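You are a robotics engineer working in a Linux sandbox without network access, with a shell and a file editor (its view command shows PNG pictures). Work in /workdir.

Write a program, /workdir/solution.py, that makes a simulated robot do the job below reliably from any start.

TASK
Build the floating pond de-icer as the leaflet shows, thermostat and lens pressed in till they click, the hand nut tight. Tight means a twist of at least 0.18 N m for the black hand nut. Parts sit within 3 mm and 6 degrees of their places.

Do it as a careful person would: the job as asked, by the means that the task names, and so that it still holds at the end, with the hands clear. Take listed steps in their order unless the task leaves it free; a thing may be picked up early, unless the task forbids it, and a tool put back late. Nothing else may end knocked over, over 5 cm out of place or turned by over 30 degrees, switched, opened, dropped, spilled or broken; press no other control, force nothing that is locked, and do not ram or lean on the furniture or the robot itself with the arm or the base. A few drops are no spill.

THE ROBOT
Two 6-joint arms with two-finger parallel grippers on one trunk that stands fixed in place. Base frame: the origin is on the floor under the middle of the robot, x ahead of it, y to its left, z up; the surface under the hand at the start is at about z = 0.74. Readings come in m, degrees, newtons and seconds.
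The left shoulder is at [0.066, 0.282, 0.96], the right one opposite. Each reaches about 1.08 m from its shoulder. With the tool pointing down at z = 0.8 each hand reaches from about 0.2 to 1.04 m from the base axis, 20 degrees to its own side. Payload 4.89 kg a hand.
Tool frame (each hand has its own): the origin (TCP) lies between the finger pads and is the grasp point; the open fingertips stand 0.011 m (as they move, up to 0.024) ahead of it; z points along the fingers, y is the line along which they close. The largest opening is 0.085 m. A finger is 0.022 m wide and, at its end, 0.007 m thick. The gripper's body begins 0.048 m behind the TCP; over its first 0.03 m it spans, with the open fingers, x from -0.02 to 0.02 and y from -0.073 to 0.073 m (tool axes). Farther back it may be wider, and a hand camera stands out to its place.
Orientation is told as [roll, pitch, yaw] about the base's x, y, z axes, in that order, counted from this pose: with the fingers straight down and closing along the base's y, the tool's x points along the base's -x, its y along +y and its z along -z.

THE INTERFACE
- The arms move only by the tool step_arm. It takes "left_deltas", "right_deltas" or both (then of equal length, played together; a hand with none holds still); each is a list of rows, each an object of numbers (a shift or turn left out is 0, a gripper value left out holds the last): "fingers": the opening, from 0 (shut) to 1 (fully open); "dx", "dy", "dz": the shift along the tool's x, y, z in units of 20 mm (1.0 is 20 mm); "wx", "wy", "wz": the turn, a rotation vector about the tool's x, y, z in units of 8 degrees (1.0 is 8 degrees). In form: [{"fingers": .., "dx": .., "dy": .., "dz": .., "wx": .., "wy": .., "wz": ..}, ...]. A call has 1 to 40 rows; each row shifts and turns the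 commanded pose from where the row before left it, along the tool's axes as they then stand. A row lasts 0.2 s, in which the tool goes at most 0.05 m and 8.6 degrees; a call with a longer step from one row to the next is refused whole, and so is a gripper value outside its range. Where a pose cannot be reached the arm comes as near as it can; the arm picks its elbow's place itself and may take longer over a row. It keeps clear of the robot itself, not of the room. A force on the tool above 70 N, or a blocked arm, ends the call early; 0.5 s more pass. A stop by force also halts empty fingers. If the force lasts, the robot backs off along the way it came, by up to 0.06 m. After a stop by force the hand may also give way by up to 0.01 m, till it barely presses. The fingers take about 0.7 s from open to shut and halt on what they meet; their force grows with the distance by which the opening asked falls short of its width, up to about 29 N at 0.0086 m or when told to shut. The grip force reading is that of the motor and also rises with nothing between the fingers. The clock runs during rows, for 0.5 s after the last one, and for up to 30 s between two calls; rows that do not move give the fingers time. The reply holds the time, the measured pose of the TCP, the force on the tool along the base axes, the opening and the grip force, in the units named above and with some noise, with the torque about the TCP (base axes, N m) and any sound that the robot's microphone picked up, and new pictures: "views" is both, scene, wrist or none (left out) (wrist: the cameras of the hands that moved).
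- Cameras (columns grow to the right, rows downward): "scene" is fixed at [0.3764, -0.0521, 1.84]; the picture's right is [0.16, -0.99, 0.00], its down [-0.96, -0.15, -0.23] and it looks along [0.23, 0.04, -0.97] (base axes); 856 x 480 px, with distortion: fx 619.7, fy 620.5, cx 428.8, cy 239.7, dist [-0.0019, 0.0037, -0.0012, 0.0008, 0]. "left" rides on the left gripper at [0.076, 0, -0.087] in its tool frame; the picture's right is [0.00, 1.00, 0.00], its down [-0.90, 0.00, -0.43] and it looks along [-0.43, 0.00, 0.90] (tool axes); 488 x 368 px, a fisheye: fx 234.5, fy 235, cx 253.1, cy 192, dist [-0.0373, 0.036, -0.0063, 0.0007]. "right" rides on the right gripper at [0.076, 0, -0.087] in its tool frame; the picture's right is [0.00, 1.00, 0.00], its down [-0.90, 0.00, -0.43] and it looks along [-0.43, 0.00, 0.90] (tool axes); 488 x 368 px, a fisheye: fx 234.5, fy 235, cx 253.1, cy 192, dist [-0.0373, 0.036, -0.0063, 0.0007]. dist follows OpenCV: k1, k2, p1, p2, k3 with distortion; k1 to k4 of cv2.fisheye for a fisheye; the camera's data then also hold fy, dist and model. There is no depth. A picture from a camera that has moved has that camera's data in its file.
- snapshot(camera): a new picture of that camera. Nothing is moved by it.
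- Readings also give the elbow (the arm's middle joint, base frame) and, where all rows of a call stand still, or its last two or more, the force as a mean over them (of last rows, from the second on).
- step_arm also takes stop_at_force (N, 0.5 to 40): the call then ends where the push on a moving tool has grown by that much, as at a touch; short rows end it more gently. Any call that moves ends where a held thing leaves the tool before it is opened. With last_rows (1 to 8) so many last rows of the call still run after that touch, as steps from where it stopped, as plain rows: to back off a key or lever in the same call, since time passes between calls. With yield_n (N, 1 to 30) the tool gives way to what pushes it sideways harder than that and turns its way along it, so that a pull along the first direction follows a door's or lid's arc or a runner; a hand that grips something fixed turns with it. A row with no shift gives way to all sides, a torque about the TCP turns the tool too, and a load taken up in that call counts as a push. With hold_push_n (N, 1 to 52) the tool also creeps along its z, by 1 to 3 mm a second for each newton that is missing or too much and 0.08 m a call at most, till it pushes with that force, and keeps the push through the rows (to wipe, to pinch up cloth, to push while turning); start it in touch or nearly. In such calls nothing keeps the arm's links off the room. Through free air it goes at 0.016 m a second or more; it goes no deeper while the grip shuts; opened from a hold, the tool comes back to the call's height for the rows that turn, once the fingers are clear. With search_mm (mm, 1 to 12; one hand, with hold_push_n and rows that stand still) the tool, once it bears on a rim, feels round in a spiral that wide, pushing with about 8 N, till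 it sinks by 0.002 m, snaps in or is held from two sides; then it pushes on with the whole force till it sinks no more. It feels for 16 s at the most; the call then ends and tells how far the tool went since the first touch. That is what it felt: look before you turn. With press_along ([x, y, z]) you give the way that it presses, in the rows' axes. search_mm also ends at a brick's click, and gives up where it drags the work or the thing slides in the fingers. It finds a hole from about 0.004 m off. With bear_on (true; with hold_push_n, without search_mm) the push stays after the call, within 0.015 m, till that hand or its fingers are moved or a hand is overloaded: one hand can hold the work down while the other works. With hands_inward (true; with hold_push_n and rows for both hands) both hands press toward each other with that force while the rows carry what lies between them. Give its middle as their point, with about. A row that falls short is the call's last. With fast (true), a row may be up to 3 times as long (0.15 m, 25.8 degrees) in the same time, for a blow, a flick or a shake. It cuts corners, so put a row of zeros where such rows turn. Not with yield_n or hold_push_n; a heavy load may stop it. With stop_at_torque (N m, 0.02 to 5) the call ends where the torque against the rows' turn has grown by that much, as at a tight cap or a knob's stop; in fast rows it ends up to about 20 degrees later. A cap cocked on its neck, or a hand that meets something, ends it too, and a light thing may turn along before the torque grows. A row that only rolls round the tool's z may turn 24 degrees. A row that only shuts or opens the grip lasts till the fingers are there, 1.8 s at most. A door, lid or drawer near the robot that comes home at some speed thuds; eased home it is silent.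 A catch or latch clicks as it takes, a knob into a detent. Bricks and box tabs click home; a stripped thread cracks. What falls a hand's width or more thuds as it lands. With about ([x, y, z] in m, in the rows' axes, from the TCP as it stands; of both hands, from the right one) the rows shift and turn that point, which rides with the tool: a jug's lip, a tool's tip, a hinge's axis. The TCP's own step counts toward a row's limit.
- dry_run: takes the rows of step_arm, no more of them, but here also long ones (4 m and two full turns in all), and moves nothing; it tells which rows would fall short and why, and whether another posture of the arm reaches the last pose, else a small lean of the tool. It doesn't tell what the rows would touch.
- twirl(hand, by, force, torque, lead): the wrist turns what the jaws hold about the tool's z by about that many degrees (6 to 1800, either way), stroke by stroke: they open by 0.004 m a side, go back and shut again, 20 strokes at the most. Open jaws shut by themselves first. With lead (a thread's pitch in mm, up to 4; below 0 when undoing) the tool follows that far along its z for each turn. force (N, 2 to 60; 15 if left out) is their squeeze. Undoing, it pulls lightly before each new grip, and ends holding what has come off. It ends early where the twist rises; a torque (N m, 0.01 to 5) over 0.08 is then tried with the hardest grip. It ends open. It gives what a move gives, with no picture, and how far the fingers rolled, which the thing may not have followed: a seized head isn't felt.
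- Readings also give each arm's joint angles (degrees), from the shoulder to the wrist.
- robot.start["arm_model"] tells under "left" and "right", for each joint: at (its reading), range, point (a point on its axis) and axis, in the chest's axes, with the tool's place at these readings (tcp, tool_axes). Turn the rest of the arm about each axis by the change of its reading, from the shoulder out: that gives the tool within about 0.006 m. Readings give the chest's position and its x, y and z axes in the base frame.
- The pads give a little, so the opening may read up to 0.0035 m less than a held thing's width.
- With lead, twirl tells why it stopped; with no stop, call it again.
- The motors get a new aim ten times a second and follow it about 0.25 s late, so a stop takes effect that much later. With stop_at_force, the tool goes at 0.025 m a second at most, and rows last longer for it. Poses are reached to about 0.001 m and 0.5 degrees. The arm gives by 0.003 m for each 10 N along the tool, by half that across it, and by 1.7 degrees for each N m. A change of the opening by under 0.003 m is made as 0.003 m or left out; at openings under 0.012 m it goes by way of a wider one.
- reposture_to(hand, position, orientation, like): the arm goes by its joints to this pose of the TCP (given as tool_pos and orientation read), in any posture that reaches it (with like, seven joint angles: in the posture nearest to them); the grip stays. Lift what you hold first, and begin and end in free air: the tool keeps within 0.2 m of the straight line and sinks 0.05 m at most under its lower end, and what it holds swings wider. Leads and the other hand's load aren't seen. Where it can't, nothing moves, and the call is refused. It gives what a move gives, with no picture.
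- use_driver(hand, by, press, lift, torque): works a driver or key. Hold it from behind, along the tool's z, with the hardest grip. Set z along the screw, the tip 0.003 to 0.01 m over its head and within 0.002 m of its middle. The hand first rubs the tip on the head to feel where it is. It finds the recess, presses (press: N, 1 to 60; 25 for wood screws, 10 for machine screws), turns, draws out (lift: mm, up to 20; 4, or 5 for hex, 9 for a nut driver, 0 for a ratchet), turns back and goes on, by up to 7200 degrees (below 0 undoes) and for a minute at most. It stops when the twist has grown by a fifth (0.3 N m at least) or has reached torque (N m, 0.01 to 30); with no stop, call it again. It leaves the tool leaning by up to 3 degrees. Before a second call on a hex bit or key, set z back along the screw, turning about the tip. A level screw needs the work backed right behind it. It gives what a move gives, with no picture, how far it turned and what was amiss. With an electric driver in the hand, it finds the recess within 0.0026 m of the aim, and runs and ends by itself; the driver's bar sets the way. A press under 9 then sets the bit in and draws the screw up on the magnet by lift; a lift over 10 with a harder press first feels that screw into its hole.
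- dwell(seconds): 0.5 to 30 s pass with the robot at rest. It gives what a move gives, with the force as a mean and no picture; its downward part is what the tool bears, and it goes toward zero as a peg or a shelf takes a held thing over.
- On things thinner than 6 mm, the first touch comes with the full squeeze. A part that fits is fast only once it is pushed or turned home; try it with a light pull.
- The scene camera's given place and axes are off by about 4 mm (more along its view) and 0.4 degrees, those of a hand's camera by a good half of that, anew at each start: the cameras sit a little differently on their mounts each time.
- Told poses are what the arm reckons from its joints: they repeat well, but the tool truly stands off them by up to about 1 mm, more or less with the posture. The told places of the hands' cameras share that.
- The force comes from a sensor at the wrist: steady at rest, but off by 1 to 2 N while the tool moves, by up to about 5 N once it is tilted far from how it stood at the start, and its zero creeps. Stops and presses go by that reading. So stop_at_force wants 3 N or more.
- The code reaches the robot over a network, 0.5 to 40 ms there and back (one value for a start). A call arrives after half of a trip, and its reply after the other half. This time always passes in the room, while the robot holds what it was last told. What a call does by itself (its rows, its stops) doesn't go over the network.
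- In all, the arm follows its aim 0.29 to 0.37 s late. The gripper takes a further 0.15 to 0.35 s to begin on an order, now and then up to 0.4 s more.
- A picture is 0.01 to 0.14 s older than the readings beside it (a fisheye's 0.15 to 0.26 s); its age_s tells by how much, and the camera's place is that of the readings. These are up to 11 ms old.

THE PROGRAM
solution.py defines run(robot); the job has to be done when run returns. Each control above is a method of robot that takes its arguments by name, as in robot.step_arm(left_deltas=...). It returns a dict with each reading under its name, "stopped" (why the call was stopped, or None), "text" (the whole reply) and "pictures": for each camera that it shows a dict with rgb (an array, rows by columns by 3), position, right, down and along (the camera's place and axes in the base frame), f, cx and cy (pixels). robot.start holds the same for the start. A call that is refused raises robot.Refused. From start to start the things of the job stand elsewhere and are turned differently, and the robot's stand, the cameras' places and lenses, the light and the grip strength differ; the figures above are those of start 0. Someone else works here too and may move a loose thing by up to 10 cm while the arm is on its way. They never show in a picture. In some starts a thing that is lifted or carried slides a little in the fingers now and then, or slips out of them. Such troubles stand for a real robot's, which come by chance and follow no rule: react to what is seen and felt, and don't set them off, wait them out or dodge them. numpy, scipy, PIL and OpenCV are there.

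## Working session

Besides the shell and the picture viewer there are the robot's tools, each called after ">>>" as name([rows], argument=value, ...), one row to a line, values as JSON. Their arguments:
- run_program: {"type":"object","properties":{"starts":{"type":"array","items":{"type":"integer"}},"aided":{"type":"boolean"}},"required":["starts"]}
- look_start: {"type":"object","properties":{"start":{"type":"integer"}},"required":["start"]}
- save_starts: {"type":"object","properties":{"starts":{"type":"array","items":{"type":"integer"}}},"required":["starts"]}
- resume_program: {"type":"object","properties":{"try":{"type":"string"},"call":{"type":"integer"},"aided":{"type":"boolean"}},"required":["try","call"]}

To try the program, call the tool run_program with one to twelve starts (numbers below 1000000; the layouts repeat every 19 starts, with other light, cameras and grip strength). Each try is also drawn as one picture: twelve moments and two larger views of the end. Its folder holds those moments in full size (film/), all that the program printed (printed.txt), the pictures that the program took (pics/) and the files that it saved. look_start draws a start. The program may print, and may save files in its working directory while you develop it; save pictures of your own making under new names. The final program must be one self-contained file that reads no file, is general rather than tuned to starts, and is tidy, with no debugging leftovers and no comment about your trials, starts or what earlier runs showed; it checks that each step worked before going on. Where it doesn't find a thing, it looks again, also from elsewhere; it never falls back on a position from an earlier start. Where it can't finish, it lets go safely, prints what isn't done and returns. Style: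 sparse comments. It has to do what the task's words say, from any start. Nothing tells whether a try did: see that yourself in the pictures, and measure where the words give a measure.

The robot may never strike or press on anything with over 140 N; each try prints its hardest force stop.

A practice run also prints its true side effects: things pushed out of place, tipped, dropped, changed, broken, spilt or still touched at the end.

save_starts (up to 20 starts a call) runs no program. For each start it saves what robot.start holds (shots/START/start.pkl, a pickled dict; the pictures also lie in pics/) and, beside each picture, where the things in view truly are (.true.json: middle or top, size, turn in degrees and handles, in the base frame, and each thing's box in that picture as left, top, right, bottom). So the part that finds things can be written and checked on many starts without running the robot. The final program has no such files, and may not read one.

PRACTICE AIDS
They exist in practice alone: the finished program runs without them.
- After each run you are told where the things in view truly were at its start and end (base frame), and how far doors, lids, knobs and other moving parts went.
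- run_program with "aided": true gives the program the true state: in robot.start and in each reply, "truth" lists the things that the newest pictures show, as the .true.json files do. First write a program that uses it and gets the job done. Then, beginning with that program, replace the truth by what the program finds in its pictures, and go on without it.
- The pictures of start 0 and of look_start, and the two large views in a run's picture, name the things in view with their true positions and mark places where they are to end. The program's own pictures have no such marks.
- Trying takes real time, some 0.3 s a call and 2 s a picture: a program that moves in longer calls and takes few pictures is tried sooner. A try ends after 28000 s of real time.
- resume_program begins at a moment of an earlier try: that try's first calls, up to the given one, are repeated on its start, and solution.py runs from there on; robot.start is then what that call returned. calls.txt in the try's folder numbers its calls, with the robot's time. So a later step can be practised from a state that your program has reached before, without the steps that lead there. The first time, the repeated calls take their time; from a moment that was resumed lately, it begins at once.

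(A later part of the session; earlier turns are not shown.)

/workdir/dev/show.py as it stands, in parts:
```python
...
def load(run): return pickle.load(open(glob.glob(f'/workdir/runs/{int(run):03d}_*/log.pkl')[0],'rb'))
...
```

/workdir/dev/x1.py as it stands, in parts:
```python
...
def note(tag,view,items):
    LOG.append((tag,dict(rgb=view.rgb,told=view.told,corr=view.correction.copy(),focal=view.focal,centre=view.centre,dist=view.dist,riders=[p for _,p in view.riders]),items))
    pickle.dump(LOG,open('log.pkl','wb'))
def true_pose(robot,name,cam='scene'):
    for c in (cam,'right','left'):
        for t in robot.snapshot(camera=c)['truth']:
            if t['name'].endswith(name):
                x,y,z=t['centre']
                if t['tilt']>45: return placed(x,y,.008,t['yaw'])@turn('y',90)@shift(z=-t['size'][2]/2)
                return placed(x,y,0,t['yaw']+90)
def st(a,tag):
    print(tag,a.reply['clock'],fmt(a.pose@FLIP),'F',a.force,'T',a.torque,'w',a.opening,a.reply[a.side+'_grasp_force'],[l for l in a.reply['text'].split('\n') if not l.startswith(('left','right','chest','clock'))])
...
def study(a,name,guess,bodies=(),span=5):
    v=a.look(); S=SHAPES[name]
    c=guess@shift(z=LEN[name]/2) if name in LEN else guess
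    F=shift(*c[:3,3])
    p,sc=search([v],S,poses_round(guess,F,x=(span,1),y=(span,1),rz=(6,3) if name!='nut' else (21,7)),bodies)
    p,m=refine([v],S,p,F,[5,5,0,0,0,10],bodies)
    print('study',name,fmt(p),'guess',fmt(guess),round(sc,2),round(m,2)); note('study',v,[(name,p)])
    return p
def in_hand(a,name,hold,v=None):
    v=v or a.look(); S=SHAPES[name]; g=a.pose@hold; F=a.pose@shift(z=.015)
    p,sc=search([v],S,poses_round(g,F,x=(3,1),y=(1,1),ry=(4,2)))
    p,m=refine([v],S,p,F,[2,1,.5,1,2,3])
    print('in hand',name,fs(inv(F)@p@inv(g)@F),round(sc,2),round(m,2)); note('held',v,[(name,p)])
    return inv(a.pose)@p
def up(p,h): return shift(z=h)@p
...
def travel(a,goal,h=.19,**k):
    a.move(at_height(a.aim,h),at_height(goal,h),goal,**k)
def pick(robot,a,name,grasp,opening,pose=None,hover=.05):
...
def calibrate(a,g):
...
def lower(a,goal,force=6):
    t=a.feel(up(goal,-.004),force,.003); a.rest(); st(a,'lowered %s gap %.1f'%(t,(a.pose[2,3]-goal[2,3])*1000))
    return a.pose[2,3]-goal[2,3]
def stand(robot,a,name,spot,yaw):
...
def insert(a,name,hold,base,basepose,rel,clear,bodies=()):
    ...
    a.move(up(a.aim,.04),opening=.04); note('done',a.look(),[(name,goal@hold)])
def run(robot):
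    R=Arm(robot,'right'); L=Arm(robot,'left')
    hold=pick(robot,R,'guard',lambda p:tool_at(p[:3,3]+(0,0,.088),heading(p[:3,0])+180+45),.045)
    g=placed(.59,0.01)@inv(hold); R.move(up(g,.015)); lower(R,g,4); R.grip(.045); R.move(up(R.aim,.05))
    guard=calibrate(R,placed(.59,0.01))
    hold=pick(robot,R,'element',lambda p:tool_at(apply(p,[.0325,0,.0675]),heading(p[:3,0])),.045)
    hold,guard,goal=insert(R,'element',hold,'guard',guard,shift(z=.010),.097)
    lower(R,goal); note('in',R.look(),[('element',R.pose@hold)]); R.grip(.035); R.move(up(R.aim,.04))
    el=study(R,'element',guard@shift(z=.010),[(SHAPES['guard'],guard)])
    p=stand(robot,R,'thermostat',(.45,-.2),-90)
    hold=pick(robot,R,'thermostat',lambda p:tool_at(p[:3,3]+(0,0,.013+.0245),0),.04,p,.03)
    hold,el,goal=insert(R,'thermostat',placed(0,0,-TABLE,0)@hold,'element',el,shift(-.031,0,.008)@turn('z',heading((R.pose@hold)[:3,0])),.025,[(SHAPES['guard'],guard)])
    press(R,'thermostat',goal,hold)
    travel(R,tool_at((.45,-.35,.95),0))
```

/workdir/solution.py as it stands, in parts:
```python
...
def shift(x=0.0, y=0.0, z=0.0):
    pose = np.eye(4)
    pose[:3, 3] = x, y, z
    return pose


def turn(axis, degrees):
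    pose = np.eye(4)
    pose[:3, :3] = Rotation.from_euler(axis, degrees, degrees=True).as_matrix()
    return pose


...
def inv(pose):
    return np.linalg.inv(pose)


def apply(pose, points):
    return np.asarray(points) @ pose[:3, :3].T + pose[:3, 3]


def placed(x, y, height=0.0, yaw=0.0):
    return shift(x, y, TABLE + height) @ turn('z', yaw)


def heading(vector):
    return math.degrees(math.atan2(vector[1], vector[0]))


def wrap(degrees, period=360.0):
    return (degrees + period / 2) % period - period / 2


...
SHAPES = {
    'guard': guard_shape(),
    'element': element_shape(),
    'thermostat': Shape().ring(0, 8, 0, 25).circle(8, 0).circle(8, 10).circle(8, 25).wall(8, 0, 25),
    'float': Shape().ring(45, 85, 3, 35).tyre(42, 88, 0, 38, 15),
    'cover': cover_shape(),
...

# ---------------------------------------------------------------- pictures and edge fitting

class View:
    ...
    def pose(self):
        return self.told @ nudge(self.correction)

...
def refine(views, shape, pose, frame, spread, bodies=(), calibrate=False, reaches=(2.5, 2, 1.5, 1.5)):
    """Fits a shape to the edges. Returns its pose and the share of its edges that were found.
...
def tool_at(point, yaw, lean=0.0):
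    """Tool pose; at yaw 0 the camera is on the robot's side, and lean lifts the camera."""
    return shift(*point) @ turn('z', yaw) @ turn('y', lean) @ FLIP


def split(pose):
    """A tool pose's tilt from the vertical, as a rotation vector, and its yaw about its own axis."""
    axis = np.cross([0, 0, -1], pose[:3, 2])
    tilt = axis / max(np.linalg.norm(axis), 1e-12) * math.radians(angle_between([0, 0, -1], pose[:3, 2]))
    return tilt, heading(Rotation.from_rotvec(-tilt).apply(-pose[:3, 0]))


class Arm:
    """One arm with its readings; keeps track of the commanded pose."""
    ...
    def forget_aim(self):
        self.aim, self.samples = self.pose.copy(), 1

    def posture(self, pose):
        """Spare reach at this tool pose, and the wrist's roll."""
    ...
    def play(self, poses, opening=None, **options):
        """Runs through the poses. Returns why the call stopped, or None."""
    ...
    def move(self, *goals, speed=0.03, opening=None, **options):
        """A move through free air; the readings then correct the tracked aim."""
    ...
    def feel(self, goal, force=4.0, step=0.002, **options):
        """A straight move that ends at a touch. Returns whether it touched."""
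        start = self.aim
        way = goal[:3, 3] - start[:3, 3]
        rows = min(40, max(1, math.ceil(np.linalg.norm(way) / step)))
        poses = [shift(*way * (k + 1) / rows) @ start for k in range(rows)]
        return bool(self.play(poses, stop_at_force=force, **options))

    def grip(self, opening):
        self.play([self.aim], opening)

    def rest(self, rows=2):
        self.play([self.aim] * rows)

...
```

View /workdir/pics/a.png

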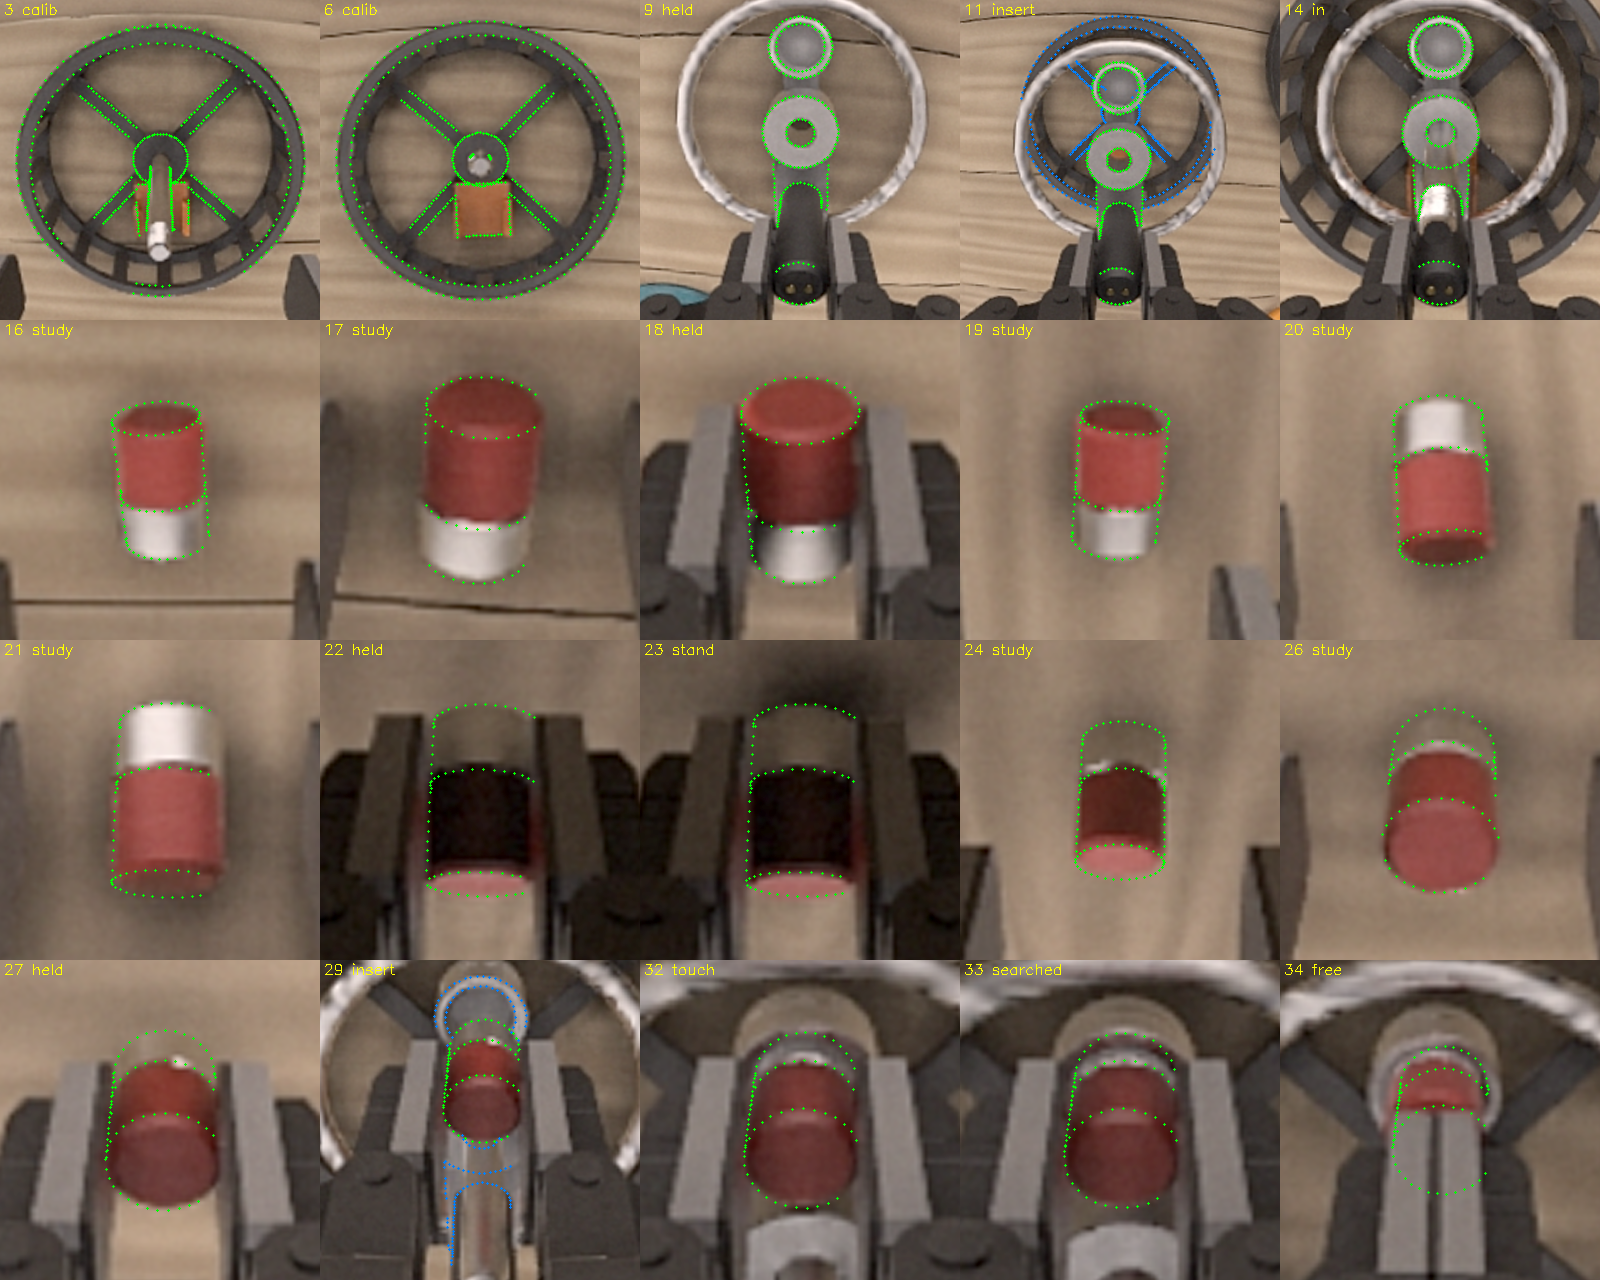

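```bash
cd /workdir; tail -3 runs/005*/calls.txt; python3 - <<'EOF'
s=open('dev/x1.py').read()
i=s.index('def run(robot)')
open('dev/x1.py','w').write(s[:i].replace("riders=[p for _,p in view.riders])","riders=[p for _,p in view.riders],opening=view.opening)")+'''
_read=Arm.read
def read(self,reply):
    ex=[l for l in reply['text'].split('\\n') if not l.startswith(('left','right','chest','clock','stopped in row'))]
    if ex: print('   >>',reply['clock'],ex,[k for k in reply if not k.startswith(('left','right','chest'))])
    return _read(self,reply)
Arm.read=read
_look=Arm.look
def look(self):
    v=_look(self); v.opening=self.opening; return v
Arm.look=look
''')
import pickle
d=pickle.load(open('shots/10/start.pkl','rb'))
open('dev/start10.py','w').write('START='+repr({k:v for k,v in d.items() if k not in('pictures',)})+'\n')
EOF
cat > dev/x2.py <<'EOF'
def run(robot):
    print(robot.start.keys())
    now=robot.start; robot.start=START
    R=Arm(robot,'right'); L=Arm(robot,'left'); R.read(now); R.forget_aim()
    R.correction[:]=np.array([1.95,0.86,-6.81,-0.28,0.14,0.04])/np.array([1000]*3+[57.3]*3)
    guard=calibrate(L,placed(.589,0.01,0,3))
    hold=pick(robot,L,'float',lambda p:tool_at(p[:3,3]+(0,.065,.027),0),.072,hover=.06)
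    fl=L.pose@hold
    rel=inv(guard)@placed(*guard[:2,3],.036,heading(fl[:3,0]))
    hold,guard,goal=insert(L,'float',hold,'guard',guard,rel,.075)
    lower(L,goal,5); note('in',L.look(),[('float',L.pose@hold)]); L.grip(.062); L.move(up(L.aim,.06))
    fl=study(L,'float',guard@shift(z=.036))
    travel(L,tool_at((.45,.35,.95),0))
    travel(R,tool_at((.60,.01,.88),0),opening=.085)
    el=study(R,'element',guard@shift(z=.010),[(SHAPES['float'],fl)])
    fl=study(R,'float',fl)
    p=true_pose(robot,'cover')
    hold=pick(robot,R,'cover',lambda p:tool_at(apply(p,[0,0,.0295]),heading(p[:3,0])),.054,hover=.03)
    goal=el@shift(z=.064)@inv(hold)
    travel(R,up(goal,.034)); hold2=in_hand(R,'cover',hold); note('insert',R.look(),[('cover',R.pose@hold),('float',fl)])
    lower(R,goal); note('in',R.look(),[('cover',R.pose@hold)]); R.grip(.05); R.move(up(R.aim,.04))
    cv=study(R,'cover',el@shift(z=.064))
    hold=pick(robot,R,'nut',lambda p:tool_at(apply(p,[0,0,.0295]),wrap(heading(p[:3,0])+22.5,45)),.054,hover=.03)
    rel=inv(cv)@placed(*cv[:2,3],.091,heading((R.pose@hold)[:3,0]))
    hold,cv,goal=insert(R,'nut',hold,'cover',cv,rel,.018)
    lower(R,goal); note('in',R.look(),[('nut',R.pose@hold)])
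EOF
cat src/[a-d]_*.py dev/x1.py dev/start10.py dev/x2.py > solution.py
```

```text
118 213.9 s step_arm
119 213.9 s snapshot
120 219.6 s step_arm
```

>>> resume_program(try="005_start10", call=120, aided=true)

```text
start 10: the program ran to its end; ended at 340 s after 77 calls; force stops 0; side effects: di knob is still touched; picture: runs/006_start10/film.png
truly, at the start (base frame, m): slotted heater guard middle [0.593, 0.016, 0.79], turned 91.0 degrees; heating element middle [0.545, -0.173, 0.774], turned -86.0 degrees; ring float middle [0.529, 0.214, 0.759], turned -83.0 degrees; teal cover middle [0.717, -0.246, 0.748], turned -97.0 degrees; red thermostat middle [0.754, -0.016, 0.748], turned -180.0 degrees; black hand nut middle [0.661, -0.367, 0.749], turned -106.0 degrees; amber lens middle [0.811, 0.21, 0.748], turned 137.0 degrees; leaflet middle [0.949, 0.0, 0.873], turned -90.0 degrees
truly, at the end (base frame, m): slotted heater guard middle [0.588, 0.005, 0.79], turned -87.0 degrees; heating element middle [0.588, 0.004, 0.784], turned -87.0 degrees; ring float middle [0.588, 0.004, 0.79], turned -83.0 degrees; teal cover middle [0.588, 0.004, 0.817], turned -88.0 degrees; red thermostat middle [0.557, 0.003, 0.769], turned 137.0 degrees; black hand nut middle [0.588, 0.005, 0.843], turned -108.0 degrees; amber lens middle [0.811, 0.21, 0.748], turned 137.0 degrees; leaflet middle [0.949, 0.0, 0.873], turned -90.0 degrees
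8
shut 252.0 (529.6,276.8,26.9) yaw -0.1 tilt 0.1 F [-0.03  0.55  0.17] T [ 0.02 -0.05  0.  ] w 0.0448 37.3 []
lifted 253.7 (529.6,277.1,46.7) yaw -0.1 tilt 0.1 F [ 0.06  0.09 -1.34] T [ 0.09  0.02 -0.01] w 0.0448 36.9 []
in hand float [-0.1 -0.8 -0.4  1.1  4.5  0.2] 0.48 0.48
in hand float [ 0.8  0.9  0.   0.3 -3.5 -0.4] 0.75 0.55
base (588.3,9.0,-0.0) yaw 2.8 tilt 0.0 0.32967032967032966
in hand float [-0.1 -0.1  0.  -0.1 -0.7 -0.1] 0.72 0.59
base (588.3,9.3,-0.0) yaw 2.8 tilt 0.0 0.6125
lowered False gap -2.7 269.0 (589.9,73.3,59.9) yaw -0.4 tilt 0.9 F [0.25 0.99 0.63] T [-0.19  0.09  0.02] w 0.0448 37.3 []
study float (589.2,3.5,36.0) yaw 2.6 tilt 0.0 guess (588.3,9.3,36.0) yaw 2.8 tilt 0.0 0.49 0.47
study element (589.4,6.1,10.0) yaw 2.0 tilt 0.0 guess (588.3,9.3,10.0) yaw 2.8 tilt 0.0 0.52 0.7
study float (588.3,6.4,36.0) yaw 5.5 tilt 0.0 guess (589.2,3.5,36.0) yaw 2.6 tilt 0.0 0.52 0.4
study cover (717.0,-245.5,0.0) yaw -7.0 tilt 0.0 guess (717.0,-246.0,0.0) yaw -7.0 tilt 0.0 0.76 0.83
touch False
study cover (716.9,-245.5,0.0) yaw -7.0 tilt 0.0 guess (717.0,-245.5,0.0) yaw -7.0 tilt 0.0 0.75 0.71
shut 295.8 (717.0,-245.5,29.3) yaw -7.1 tilt 0.1 F [0.48 0.08 0.41] T [-0.02  0.04  0.  ] w 0.0339 37.6 []
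lifted 297.5 (716.7,-245.6,49.0) yaw -7.1 tilt 0.1 F [ 0.59  0.2  -0.74] T [-0.07  0.09  0.01] w 0.0339 38.2 []
in hand cover [ 0.2  0.7 -0.8 -0.1 -0.3  0. ] 0.72 0.78
in hand cover [ 0.3 -0.5 -0.2  0.   0.2 -0.1] 0.71 0.77
lowered False gap -3.0 307.7 (589.7,5.3,99.5) yaw 1.7 tilt 0.4 F [ 0.61 -0.19 -0.14] T [0.03 0.09 0.  ] w 0.0339 38.2 []
study cover (588.6,6.1,74.0) yaw 2.6 tilt 0.0 guess (589.4,6.1,74.0) yaw 2.0 tilt 0.0 0.63 0.51
study nut (660.6,-366.1,-0.0) yaw 6.0 tilt 0.0 guess (661.0,-367.0,0.0) yaw -16.0 tilt 0.0 0.7 0.67
touch False
study nut (660.6,-366.3,-0.0) yaw 5.9 tilt 0.0 guess (660.6,-366.1,-0.0) yaw 6.0 tilt 0.0 0.61 0.71
shut 325.9 (660.5,-366.8,29.5) yaw -16.4 tilt 0.3 F [0.49 0.06 0.45] T [-0.04  0.11  0.03] w 0.0339 36.7 []
lifted 327.5 (660.1,-366.7,48.9) yaw -16.4 tilt 0.3 F [ 0.67 -0.17 -0.16] T [0.04 0.05 0.  ] w 0.0339 37.7 []
in hand nut [-0.9 -0.3  0.6  0.2 -0.3  0.2] 0.64 0.71
in hand nut [-0.   0.4  0.2 -0.1  6.4  0.2] 0.51 0.66
base (588.5,5.7,74.0) yaw 1.4 tilt 0.0 0.5291828793774319
in hand nut [ 0.1 -0.2 -0.1  0.2 -6.8 -0.1] 0.53 0.69
base (587.9,5.4,74.0) yaw 0.6 tilt 0.0 0.5019011406844106
lowered True gap 2.0 340.0 (587.1,5.1,123.2) yaw -18.4 tilt 1.0 F [0.78 0.31 0.46] T [-0.04  0.09  0.  ] w 0.0339 37.7 []
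```

```bash
cd /workdir; head -14 runs/006*/printed.txt | cut -c1-400; python3 dev/show.py 6; python3 dev/show.py 6 "[4,5,6,8,11,12,13,14,17,19,20,21,24,26,29]"
```

```text
dict_keys(['stopped', 'text', 'clock', 'left_tool_pos', 'left_orientation', 'left_force', 'left_mean force', 'left_wrist_torque', 'left_grip_width', 'left_grasp_force', 'left_joint angles', 'left_elbow', 'right_tool_pos', 'right_orientation', 'right_force', 'right_mean force', 'right_wrist_torque', 'right_grip_width', 'right_grasp_force', 'right_joint angles', 'right_elbow', "right joints allow a 
calib [ 3.25  0.72 -1.97 -0.31  0.39  0.07] (588.7,9.2,-0.0) yaw 2.8 tilt 0.0 0.5123867547488089 0.587948604342047
study float (529.4,212.2,-0.0) yaw 6.9 tilt 0.0 guess (529.0,214.0,0.0) yaw 7.0 tilt 0.0 0.47 0.53
touch False
study float (529.6,212.3,0.0) yaw 10.0 tilt 0.0 guess (529.4,212.2,-0.0) yaw 6.9 tilt 0.0 0.44 0.38
shut 252.0 (529.6,276.8,26.9) yaw -0.1 tilt 0.1 F [-0.03  0.55  0.17] T [ 0.02 -0.05  0.  ] w 0.0448 37.3 []
lifted 253.7 (529.6,277.1,46.7) yaw -0.1 tilt 0.1 F [ 0.06  0.09 -1.34] T [ 0.09  0.02 -0.01] w 0.0448 36.9 []
in hand float [-0.1 -0.8 -0.4  1.1  4.5  0.2] 0.48 0.48
in hand float [ 0.8  0.9  0.   0.3 -3.5 -0.4] 0.75 0.55
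base (588.3,9.0,-0.0) yaw 2.8 tilt 0.0 0.32967032967032966
in hand float [-0.1 -0.1  0.  -0.1 -0.7 -0.1] 0.72 0.59
base (588.3,9.3,-0.0) yaw 2.8 tilt 0.0 0.6125
lowered False gap -2.7 269.0 (589.9,73.3,59.9) yaw -0.4 tilt 0.9 F [0.25 0.99 0.63] T [-0.19  0.09  0.02] w 0.0448 37.3 []
study float (589.2,3.5,36.0) yaw 2.6 tilt 0.0 guess (588.3,9.3,36.0) yaw 2.8 tilt 0.0 0.49 0.47
[(0, 'calib', 'guard'), (1, 'calib', 'guard'), (2, 'calib', 'guard'), (3, 'calib', 'guard'), (4, 'study', 'float'), (5, 'study', 'float'), (6, 'held', 'float'), (7, 'held', 'float'), (8, 'insert', 'float'), (9, 'held', 'float'), (10, 'insert', 'float'), (11, 'in', 'float'), (12, 'study', 'float'), (13, 'study', 'element'), (14, 'study', 'float'), (15, 'study', 'cover'), (16, 'study', 'cover'), (17, 'held', 'cover'), (18, 'held', 'cover'), (19, 'insert', 'cover'), (20, 'in', 'cover'), (21, 'study', 'cover'), (22, 'study', 'nut'), (23, 'study', 'nut'), (24, 'held', 'nut'), (25, 'held', 'nut'), (26, 'insert', 'nut'), (27, 'held', 'nut'), (28, 'insert', 'nut'), (29, 'in', 'nut')]
```

View /workdir/pics/a.png

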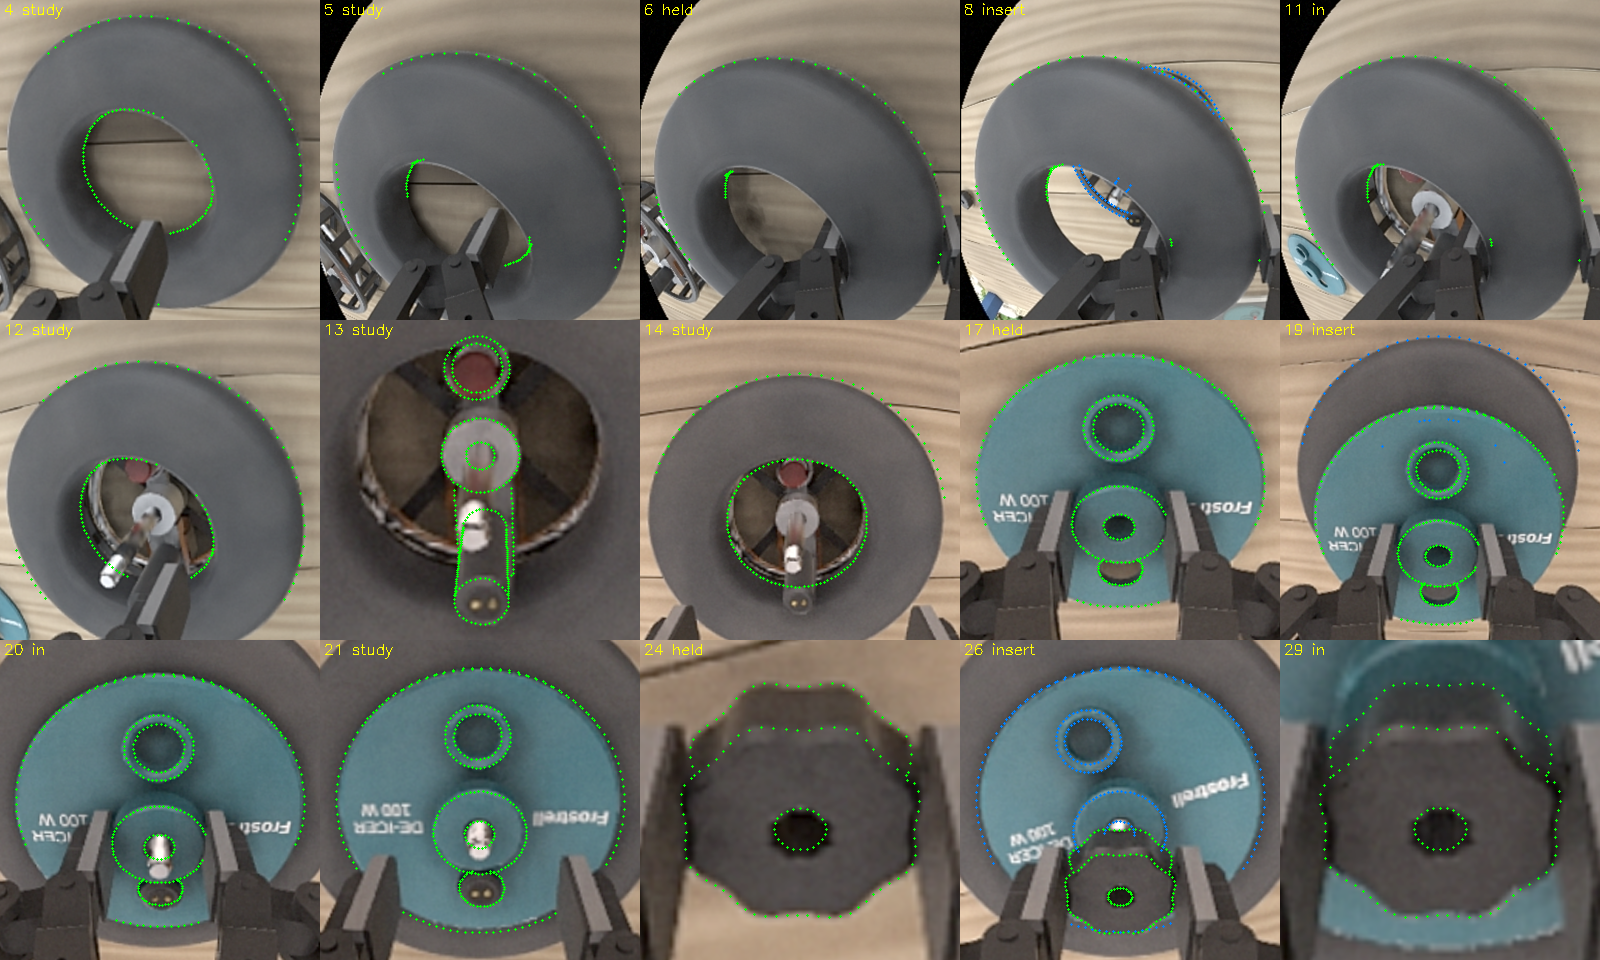

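```bash
cd /workdir; tail -2 runs/006*/calls.txt; cat > dev/x2.py <<'EOF'
def tr(robot):
    print([(t['name'][-5:],t['centre'],t['yaw'],t['tilt']) for t in robot.snapshot(camera='right')['truth'] if t['name'][-3:] in('ard','nut','ver','ens','oat')])
def run(robot):
    now=robot.start; robot.start=START
    R=Arm(robot,'right'); L=Arm(robot,'left'); R.read(now); R.forget_aim(); L.read(now); L.forget_aim()
    R.correction[:]=np.array([1.95,0.86,-6.81,-0.28,0.14,0.04])/np.array([1000]*3+[57.3]*3)
    L.correction[:]=np.array([3.25,0.72,-1.97,-0.31,0.39,0.07])/np.array([1000]*3+[57.3]*3)
    for k in range(7):
        r=R.read(robot.twirl(hand='right',by=360,force=15,torque=0.35,lead=1.5)); R.forget_aim(); st(R,'twirl'); print(r['stopped']); tr(robot)
    R.move(up(R.aim,.06),opening=.05)
    cv=study(R,'cover',placed(.588,.005,.069,2))
    travel(R,tool_at((.45,-.35,.95),0))
    p=stand(robot,L,'lens',(.42,.33),90)
    hold=pick(robot,L,'lens',lambda p:tool_at(p[:3,3]+(0,0,.011+.0245),0),.04,p,.03)
    hold=inv(L.pose)@shift(*(L.pose@hold)[:3,3])
    goal=cv@shift(-.035,0,.004)@inv(hold)
    travel(L,up(goal,.02)); v=L.look(); cv,m=refine([v],SHAPES['cover'],cv,shift(*cv[:3,3]),[3,3,0,0,0,3],[(SHAPES['lens'],L.pose@hold)],reaches=(5,4,3,2,1.5)); note('insert',v,[('cover',cv),('lens',L.pose@hold)])
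    goal=cv@shift(-.035,0,.004)@inv(hold); L.move(up(goal,.02))
    for f in (4,8,12,16,20,25,30):
        L.feel(up(goal,-.01),f,.001); L.rest(); st(L,'push %d gap %.1f'%(f,(L.pose[2,3]-goal[2,3])*1000))
    note('in',L.look(),[('lens',L.pose@hold)])
    L.grip(.028); L.move(up(L.aim,.03),speed=.01); L.grip(0)
    top=apply(goal@hold,[0,0,.022]); T=tool_at(top+(0,0,.024),split(L.aim)[1]); L.move(up(T,.012))
    for f in (4,10,20,30,40):
        L.feel(up(T,-.02),f,.001); L.rest(); st(L,'press %d gap %.1f'%(f,(L.pose[2,3]-T[2,3])*1000))
    L.move(up(L.aim,.04),opening=.04); note('done',L.look(),[('lens',goal@hold)])
    travel(L,tool_at((.45,.35,.95),0))
EOF
cat src/[a-d]_*.py dev/x1.py dev/start10.py dev/x2.py > solution.py
```

```text
196 340.0 s step_arm
197 340.0 s snapshot
```

>>> resume_program(try="006_start10", call=196, aided=true)

```text
start 10: the program ran to its end; ended at 715 s after 96 calls; force stops 0; side effects: none; picture: runs/007_start10/film.png
truly, at the start (base frame, m): slotted heater guard middle [0.593, 0.016, 0.79], turned 91.0 degrees; heating element middle [0.545, -0.173, 0.774], turned -86.0 degrees; ring float middle [0.529, 0.214, 0.759], turned -83.0 degrees; teal cover middle [0.717, -0.246, 0.748], turned -97.0 degrees; red thermostat middle [0.754, -0.016, 0.748], turned -180.0 degrees; black hand nut middle [0.661, -0.367, 0.749], turned -106.0 degrees; amber lens middle [0.811, 0.21, 0.748], turned 137.0 degrees; leaflet middle [0.949, 0.0, 0.873], turned -90.0 degrees
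truly, at the end (base frame, m): slotted heater guard middle [0.585, 0.005, 0.79], turned -74.0 degrees; heating element middle [0.585, 0.005, 0.784], turned -74.0 degrees; ring float middle [0.585, 0.004, 0.79], turned -70.0 degrees; teal cover middle [0.585, 0.005, 0.817], turned -75.0 degrees; black hand nut middle [0.585, 0.005, 0.835], turned -103.0 degrees; amber lens middle [0.551, -0.004, 0.825], turned -88.0 degrees
-90.3 tilt 90.0 guess (418.2,319.8,8.0) yaw 91.8 tilt 90.0 0.57 0.57
shut slant 615.3 (417.5,347.9,24.4) yaw 91.4 tilt 55.1 F [-1.37 -1.99  1.46] T [ 0.24 -0.05  0.21] w 0.016 37.3 []
in hand lens [-2.7 -1.1 -0.   0.2  6.3 -0.8] 0.56 0.51
(421.3,329.5,21.2) yaw 90.0 tilt 6.2
lowered True gap 0.0 625.3 (419.3,312.8,27.1) yaw 89.9 tilt 35.0 F [ 0.74  1.36 -0.09] T [-0.13  0.07  0.1 ] w 0.016 37.1 []
study lens (419.8,330.8,-0.0) yaw 6.0 tilt 0.0 guess (420.0,330.0,0.0) yaw 0.0 tilt 0.0 0.63 0.36
study lens (420.0,328.0,-0.0) yaw 9.1 tilt 0.0 guess (419.8,330.8,-0.0) yaw 6.0 tilt 0.0 0.78 0.65
touch False
study lens (420.3,328.5,-0.0) yaw 12.0 tilt 0.0 guess (420.0,328.0,-0.0) yaw 9.1 tilt 0.0 0.64 0.54
shut 643.1 (420.0,327.8,34.6) yaw 0.2 tilt 0.1 F [0.65 0.58 0.93] T [-0.09  0.13  0.03] w 0.016 37.9 []
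lifted 644.7 (420.4,328.7,55.3) yaw 0.2 tilt 0.1 F [-0.25  0.75 -0.1 ] T [-0.1  -0.03  0.  ] w 0.016 37.8 []
in hand lens [ 0.9 -1.4  0.1  0.5 -5.2  0.3] 0.56 0.73
push 4 gap 7.6 657.7 (551.1,-3.6,115.2) yaw 15.6 tilt 0.2 F [0.6  0.67 0.55] T [-0.07  0.05  0.02] w 0.016 38.0 []
push 8 gap 7.1 660.5 (551.5,-3.3,114.7) yaw 15.6 tilt 0.2 F [0.66 0.82 0.52] T [-0.1   0.02  0.02] w 0.016 37.3 []
push 12 gap 6.9 663.6 (551.7,-3.8,114.5) yaw 15.6 tilt 0.4 F [0.7  1.72 1.05] T [-0.08 -0.04  0.02] w 0.016 37.5 []
   >> 666.9 ['heard: snap'] ['stopped', 'text', 'clock', 'heard', 'stopped in row 14 (left hand)', 'truth', 'pictures']
push 16 gap 1.0 668.0 (551.6,-3.3,108.6) yaw 15.6 tilt 0.3 F [0.68 1.41 0.54] T [-0.16  0.    0.04] w 0.016 37.9 []
push 20 gap 1.0 671.9 (551.6,-3.3,108.6) yaw 15.6 tilt 0.3 F [0.56 1.14 0.46] T [-0.16  0.01  0.04] w 0.016 38.0 []
push 25 gap 1.0 676.2 (551.6,-3.3,108.6) yaw 15.6 tilt 0.3 F [0.59 1.17 0.51] T [-0.16  0.02  0.04] w 0.016 37.6 []
push 30 gap 1.0 680.4 (551.6,-3.3,108.6) yaw 15.6 tilt 0.3 F [-4.73  4.82 24.87] T [-0.02  0.25  0.03] w 0.016 38.5 []
press 4 gap 0.7 691.1 (552.8,-4.1,119.7) yaw 15.6 tilt 0.3 F [-0.05  0.19  0.51] T [-0.05  0.01  0.02] w 0.0 30.7 []
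press 10 gap 0.7 694.0 (552.8,-4.1,119.7) yaw 15.6 tilt 0.3 F [-0.05  0.26  0.95] T [-0.05  0.    0.02] w 0.0 30.3 []
press 20 gap 0.7 697.8 (552.8,-4.2,119.7) yaw 15.6 tilt 0.2 F [-0.51  0.6   1.18] T [-0.07 -0.02  0.02] w 0.0 30.3 []
press 30 gap 0.7 702.5 (552.8,-4.2,119.7) yaw 15.6 tilt 0.3 F [-0.55  1.02  2.46] T [-0.11 -0.01  0.02] w 0.0 30.6 []
press 40 gap 0.7 708.2 (553.0,-4.3,119.7) yaw 15.6 tilt 0.3 F [ 1.63 -0.14  2.29] T [-0.08  0.05  0.01] w 0.0 30.5 []
```

```bash
cd /workdir; head -36 runs/007*/printed.txt | cut -c1-420
```

```text
   >> 371.8 ['fingers rolled: 360.0', 'strokes: 4'] ['stopped', 'text', 'clock', 'fingers rolled', 'strokes', 'truth', 'pictures']
twirl 371.8 (587.0,5.0,122.7) yaw -18.5 tilt 0.9 F [ 0.86  0.03 -0.24] T [-0.04  0.13  0.02] w 0.0509 0.1 ['fingers rolled: 360.0', 'strokes: 4']
None
[('guard', [0.587, 0.005, 0.79], -88.0, 0), ('float', [0.587, 0.004, 0.79], -84.0, 0), ('cover', [0.587, 0.004, 0.817], -89.0, 0), ('d nut', [0.587, 0.005, 0.842], -108.0, 0), (' lens', [0.811, 0.21, 0.748], 137.0, 90)]
   >> 403.8 ['fingers rolled: 360.0', 'strokes: 4'] ['stopped', 'text', 'clock', 'fingers rolled', 'strokes', 'truth', 'pictures']
twirl 403.8 (586.4,5.6,122.2) yaw -18.5 tilt 1.0 F [ 0.88 -0.25 -0.41] T [0.   0.16 0.03] w 0.0509 0.1 ['fingers rolled: 360.0', 'strokes: 4']
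None
[('guard', [0.587, 0.005, 0.79], -88.0, 0), ('float', [0.587, 0.004, 0.79], -84.0, 0), ('cover', [0.587, 0.005, 0.817], -89.0, 0), ('d nut', [0.587, 0.005, 0.84], -108.0, 0), (' lens', [0.811, 0.21, 0.748], 137.0, 90)]
   >> 435.0 ['fingers rolled: 360.0', 'strokes: 4'] ['stopped', 'text', 'clock', 'fingers rolled', 'strokes', 'truth', 'pictures']
twirl 435.0 (585.9,5.8,121.6) yaw -18.1 tilt 1.6 F [0.52 0.09 0.04] T [-0.02  0.08  0.03] w 0.0509 0.0 ['fingers rolled: 360.0', 'strokes: 4']
None
[('guard', [0.586, 0.006, 0.79], -89.0, 0), ('float', [0.586, 0.005, 0.79], -85.0, 0), ('cover', [0.586, 0.006, 0.817], -90.0, 0), ('d nut', [0.586, 0.006, 0.839], -108.0, 0), (' lens', [0.811, 0.21, 0.748], 137.0, 90)]
   >> 467.6 ['fingers rolled: 360.0', 'strokes: 4'] ['stopped', 'text', 'clock', 'fingers rolled', 'strokes', 'truth', 'pictures']
twirl 467.6 (586.0,5.9,121.3) yaw -18.3 tilt 1.7 F [0.48 0.36 0.17] T [-0.1   0.08  0.02] w 0.0509 0.0 ['fingers rolled: 360.0', 'strokes: 4']
None
[('guard', [0.586, 0.006, 0.79], -89.0, 0), ('float', [0.586, 0.005, 0.79], -85.0, 0), ('cover', [0.586, 0.006, 0.817], -91.0, 0), ('d nut', [0.586, 0.006, 0.838], -108.0, 0), (' lens', [0.811, 0.21, 0.748], 137.0, 90)]
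   >> 500.3 ['fingers rolled: 360.0', 'strokes: 4'] ['stopped', 'text', 'clock', 'fingers rolled', 'strokes', 'truth', 'pictures']
twirl 500.3 (586.3,6.3,121.1) yaw -18.3 tilt 1.6 F [ 1.12 -0.03  0.54] T [-0.03  0.19  0.03] w 0.0509 0.1 ['fingers rolled: 360.0', 'strokes: 4']
None
[('guard', [0.586, 0.006, 0.79], -90.0, 0), ('float', [0.587, 0.005, 0.79], -86.0, 0), ('cover', [0.587, 0.006, 0.817], -92.0, 0), ('d nut', [0.586, 0.006, 0.837], -107.0, 0), (' lens', [0.811, 0.21, 0.748], 137.0, 90)]
   >> 532.3 ['fingers rolled: 360.0', 'strokes: 4'] ['stopped', 'text', 'clock', 'fingers rolled', 'strokes', 'truth', 'pictures']
twirl 532.3 (586.1,6.7,120.6) yaw -17.9 tilt 1.6 F [ 0.38 -0.06  0.85] T [-0.02  0.08  0.02] w 0.0509 0.0 ['fingers rolled: 360.0', 'strokes: 4']
None
[('guard', [0.586, 0.007, 0.79], -91.0, 0), ('float', [0.586, 0.005, 0.79], -87.0, 0), ('cover', [0.587, 0.006, 0.817], -92.0, 0), ('d nut', [0.586, 0.007, 0.835], -106.0, 0), (' lens', [0.811, 0.21, 0.748], 137.0, 90)]
   >> 565.0 ['fingers rolled: 360.0', 'strokes: 4'] ['stopped', 'text', 'clock', 'fingers rolled', 'strokes', 'truth', 'pictures']
twirl 565.0 (586.7,5.9,120.9) yaw -17.2 tilt 1.6 F [ 0.43 -0.1   0.32] T [-0.02  0.08  0.01] w 0.0509 0.1 ['fingers rolled: 360.0', 'strokes: 4']
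None
[('guard', [0.586, 0.006, 0.79], -74.0, 0), ('float', [0.586, 0.005, 0.79], -70.0, 0), ('cover', [0.586, 0.006, 0.817], -75.0, 0), ('d nut', [0.586, 0.006, 0.835], -103.0, 0), (' lens', [0.811, 0.21, 0.748], 137.0, 90)]
study cover (585.8,6.7,69.0) yaw 13.0 tilt 0.0 guess (588.0,5.0,69.0) yaw 2.0 tilt 0.0 0.54 0.63
study lens (820.9,199.9,8.0) yaw 136.2 tilt 90.0 guess (819.0,202.5,8.0) yaw 137.0 tilt 90.0 0.61 0.57
touch False
study lens (821.0,200.1,8.0) yaw 137.1 tilt 90.0 guess (820.9,199.9,8.0) yaw 136.2 tilt 90.0 0.56 0.49
shut 586.1 (812.8,207.6,27.8) yaw -43.5 tilt 0.0 F [-0.16  0.57  1.37] T [-0.04  0.04  0.03] w 0.016 37.5 []
lifted 587.8 (812.6,207.5,47.1) yaw -43.5 tilt 0.0 F [-0.99  0.88 -0.01] T [-0.15 -0.14  0.01] w 0.016 37.6 []
in hand lens [-0.7 -1.6  0.   0.   3.9  1.5] 0.53 0.56
lowered True gap 1.3 598.6 (419.8,329.1,27.8) yaw -88.6 tilt 0.1 F [-0.1   0.48  0.64] T [-0.07  0.02  0.03] w 0.016 37.4 []
```

```bash
cd /workdir; cat > dev/x2.py <<'EOF'
def tr(robot):
    print([(t['name'][-5:],t['centre'],t['yaw'],t['tilt']) for t in robot.snapshot(camera='right')['truth'] if t['name'][-3:] in('ard','nut','ver')])
def run(robot):
    now=robot.start; robot.start=START
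    R=Arm(robot,'right'); R.read(now); R.forget_aim()
    c=R.pose[:3,3].copy()
    def roll(deg,step,**k):
        n=math.ceil(abs(deg)/step); a=R.aim
        return R.play([a@turn('z',deg*(i+1)/n) for i in range(n)],**k)
    R.grip(.044)
    for k in range(9):
        z=R.pose[2,3]; T=tool_at((c[0],c[1],z),0); y=split(R.aim)[1]
        R.move(tool_at((c[0],c[1],z),y))
        roll(R.posture(R.aim)[1]-150,24); R.rest(); R.grip(0); st(R,'gripped')
        s=roll(300,12,hold_push_n=12,stop_at_torque=.12); st(R,'stroke'); print(s,R.posture(R.pose)); tr(robot)
        if s: break
        R.grip(.044)
    for k in range(14):
        s=roll(3,1,hold_push_n=18,bear_on=True); R.rest(); st(R,'step'); print(s)
        if k%4==3: tr(robot)
        if abs(R.torque[2])>.6: break
    tr(robot)
    R.grip(.05); R.move(up(R.aim,.05)); tr(robot)
EOF
cat src/[a-d]_*.py dev/x1.py dev/start10.py dev/x2.py > solution.py
```

```text
(no output)
```

>>> resume_program(try="006_start10", call=196, aided=true)

```text
start 10: the program crashed; ended at 433 s after 62 calls; force stops 0; side effects: none; picture: runs/008_start10/film.png
truly, at the start (base frame, m): slotted heater guard middle [0.593, 0.016, 0.79], turned 91.0 degrees; heating element middle [0.545, -0.173, 0.774], turned -86.0 degrees; ring float middle [0.529, 0.214, 0.759], turned -83.0 degrees; teal cover middle [0.717, -0.246, 0.748], turned -97.0 degrees; red thermostat middle [0.754, -0.016, 0.748], turned -180.0 degrees; black hand nut middle [0.661, -0.367, 0.749], turned -106.0 degrees; amber lens middle [0.811, 0.21, 0.748], turned 137.0 degrees; leaflet middle [0.949, 0.0, 0.873], turned -90.0 degrees
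truly, at the end (base frame, m): slotted heater guard middle [0.589, 0.006, 0.79], turned -114.0 degrees; heating element middle [0.589, 0.006, 0.785], turned -116.0 degrees; ring float middle [0.588, 0.006, 0.79], turned -116.0 degrees; teal cover middle [0.589, 0.007, 0.817], turned -121.0 degrees; black hand nut middle [0.589, 0.006, 0.84], turned 10.0 degrees; amber lens middle [0.811, 0.21, 0.748], turned 137.0 degrees; leaflet middle [0.949, 0.0, 0.873], turned -90.0 degrees
 401.1 (588.6,5.8,99.5) yaw 158.2 tilt 0.4 F [ 0.26 -0.81 14.15] T [ 0.2  -0.05  0.22] w 0.0312 37.6 []
None
step 403.6 (588.8,5.7,99.2) yaw 155.3 tilt 0.3 F [ 1.16 -1.79 16.63] T [-0.08  0.43  0.28] w 0.0317 37.7 []
None
step 406.0 (588.0,6.2,97.5) yaw 152.2 tilt 0.2 F [-2.6  -2.76 15.86] T [ 0.47 -0.22  0.17] w 0.0317 37.6 []
None
[('guard', [0.588, 0.006, 0.79], -88.0, 0), ('cover', [0.587, 0.006, 0.817], -95.0, 0), ('d nut', [0.588, 0.006, 0.84], 40.0, 0)]
step 408.3 (588.3,6.0,97.5) yaw 149.4 tilt 0.2 F [-0.99 -0.28 17.19] T [-0.3   0.66  0.25] w 0.0317 37.4 []
None
step 410.7 (589.3,6.0,97.5) yaw 146.3 tilt 0.2 F [-0.28  0.06 17.16] T [-0.63  0.79  0.26] w 0.0317 37.9 []
None
step 413.1 (589.0,6.1,97.5) yaw 143.5 tilt 0.2 F [-1.59 -0.55 17.73] T [-0.48  0.83  0.37] w 0.0317 37.8 []
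None
step 415.4 (589.1,6.2,97.5) yaw 140.5 tilt 0.3 F [ 1.22 -0.48 17.12] T [-0.25  0.55  0.33] w 0.0317 38.1 []
None
[('guard', [0.589, 0.006, 0.79], -96.0, 0), ('cover', [0.588, 0.007, 0.817], -106.0, 0), ('d nut', [0.589, 0.006, 0.84], 28.0, 0)]
step 417.8 (589.1,6.0,97.5) yaw 137.4 tilt 0.2 F [-0.06 -1.45 17.55] T [-0.37  0.92  0.37] w 0.0317 37.6 []
None
step 420.1 (589.2,6.2,97.5) yaw 134.6 tilt 0.3 F [-0.89 -0.28 19.58] T [-0.01  0.14  0.38] w 0.0317 38.1 []
None
step 422.5 (589.2,5.9,97.5) yaw 131.4 tilt 0.3 F [ 0.71 -1.08 17.87] T [-0.13  0.34  0.39] w 0.0317 38.2 []
None
step 424.8 (589.1,6.1,97.5) yaw 128.8 tilt 0.2 F [-0.61 -0.06 17.93] T [ 0.19 -0.22  0.37] w 0.0317 37.9 []
None
[('guard', [0.589, 0.006, 0.79], -108.0, 0), ('cover', [0.589, 0.007, 0.817], -118.0, 0), ('d nut', [0.589, 0.006, 0.84], 16.0, 0)]
step 427.2 (589.4,6.2,97.5) yaw 125.6 tilt 0.2 F [ 0.25 -0.52 19.78] T [-0.38  0.94  0.44] w 0.0317 37.7 []
None
step 429.6 (589.0,6.1,97.5) yaw 122.7 tilt 0.3 F [ 0.33 -1.57 19.71] T [-0.04  0.27  0.39] w 0.0317 38.3 []
None
[('guard', [0.589, 0.006, 0.79], -114.0, 0), ('cover', [0.589, 0.007, 0.817], -124.0, 0), ('d nut', [0.589, 0.006, 0.84], 10.0, 0)]
Traceback (most recent call last):
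  File "solution.py", line 672, in run
    R.grip(.05); R.move(up(R.aim,.05)); tr(robot)
                 ~~~~~~^^^^^^^^^^^^^^^
  File "solution.py", line 515, in move
    raise Setback(f'{self.side} arm fell short')
<run_path>.Setback: right arm fell short
```

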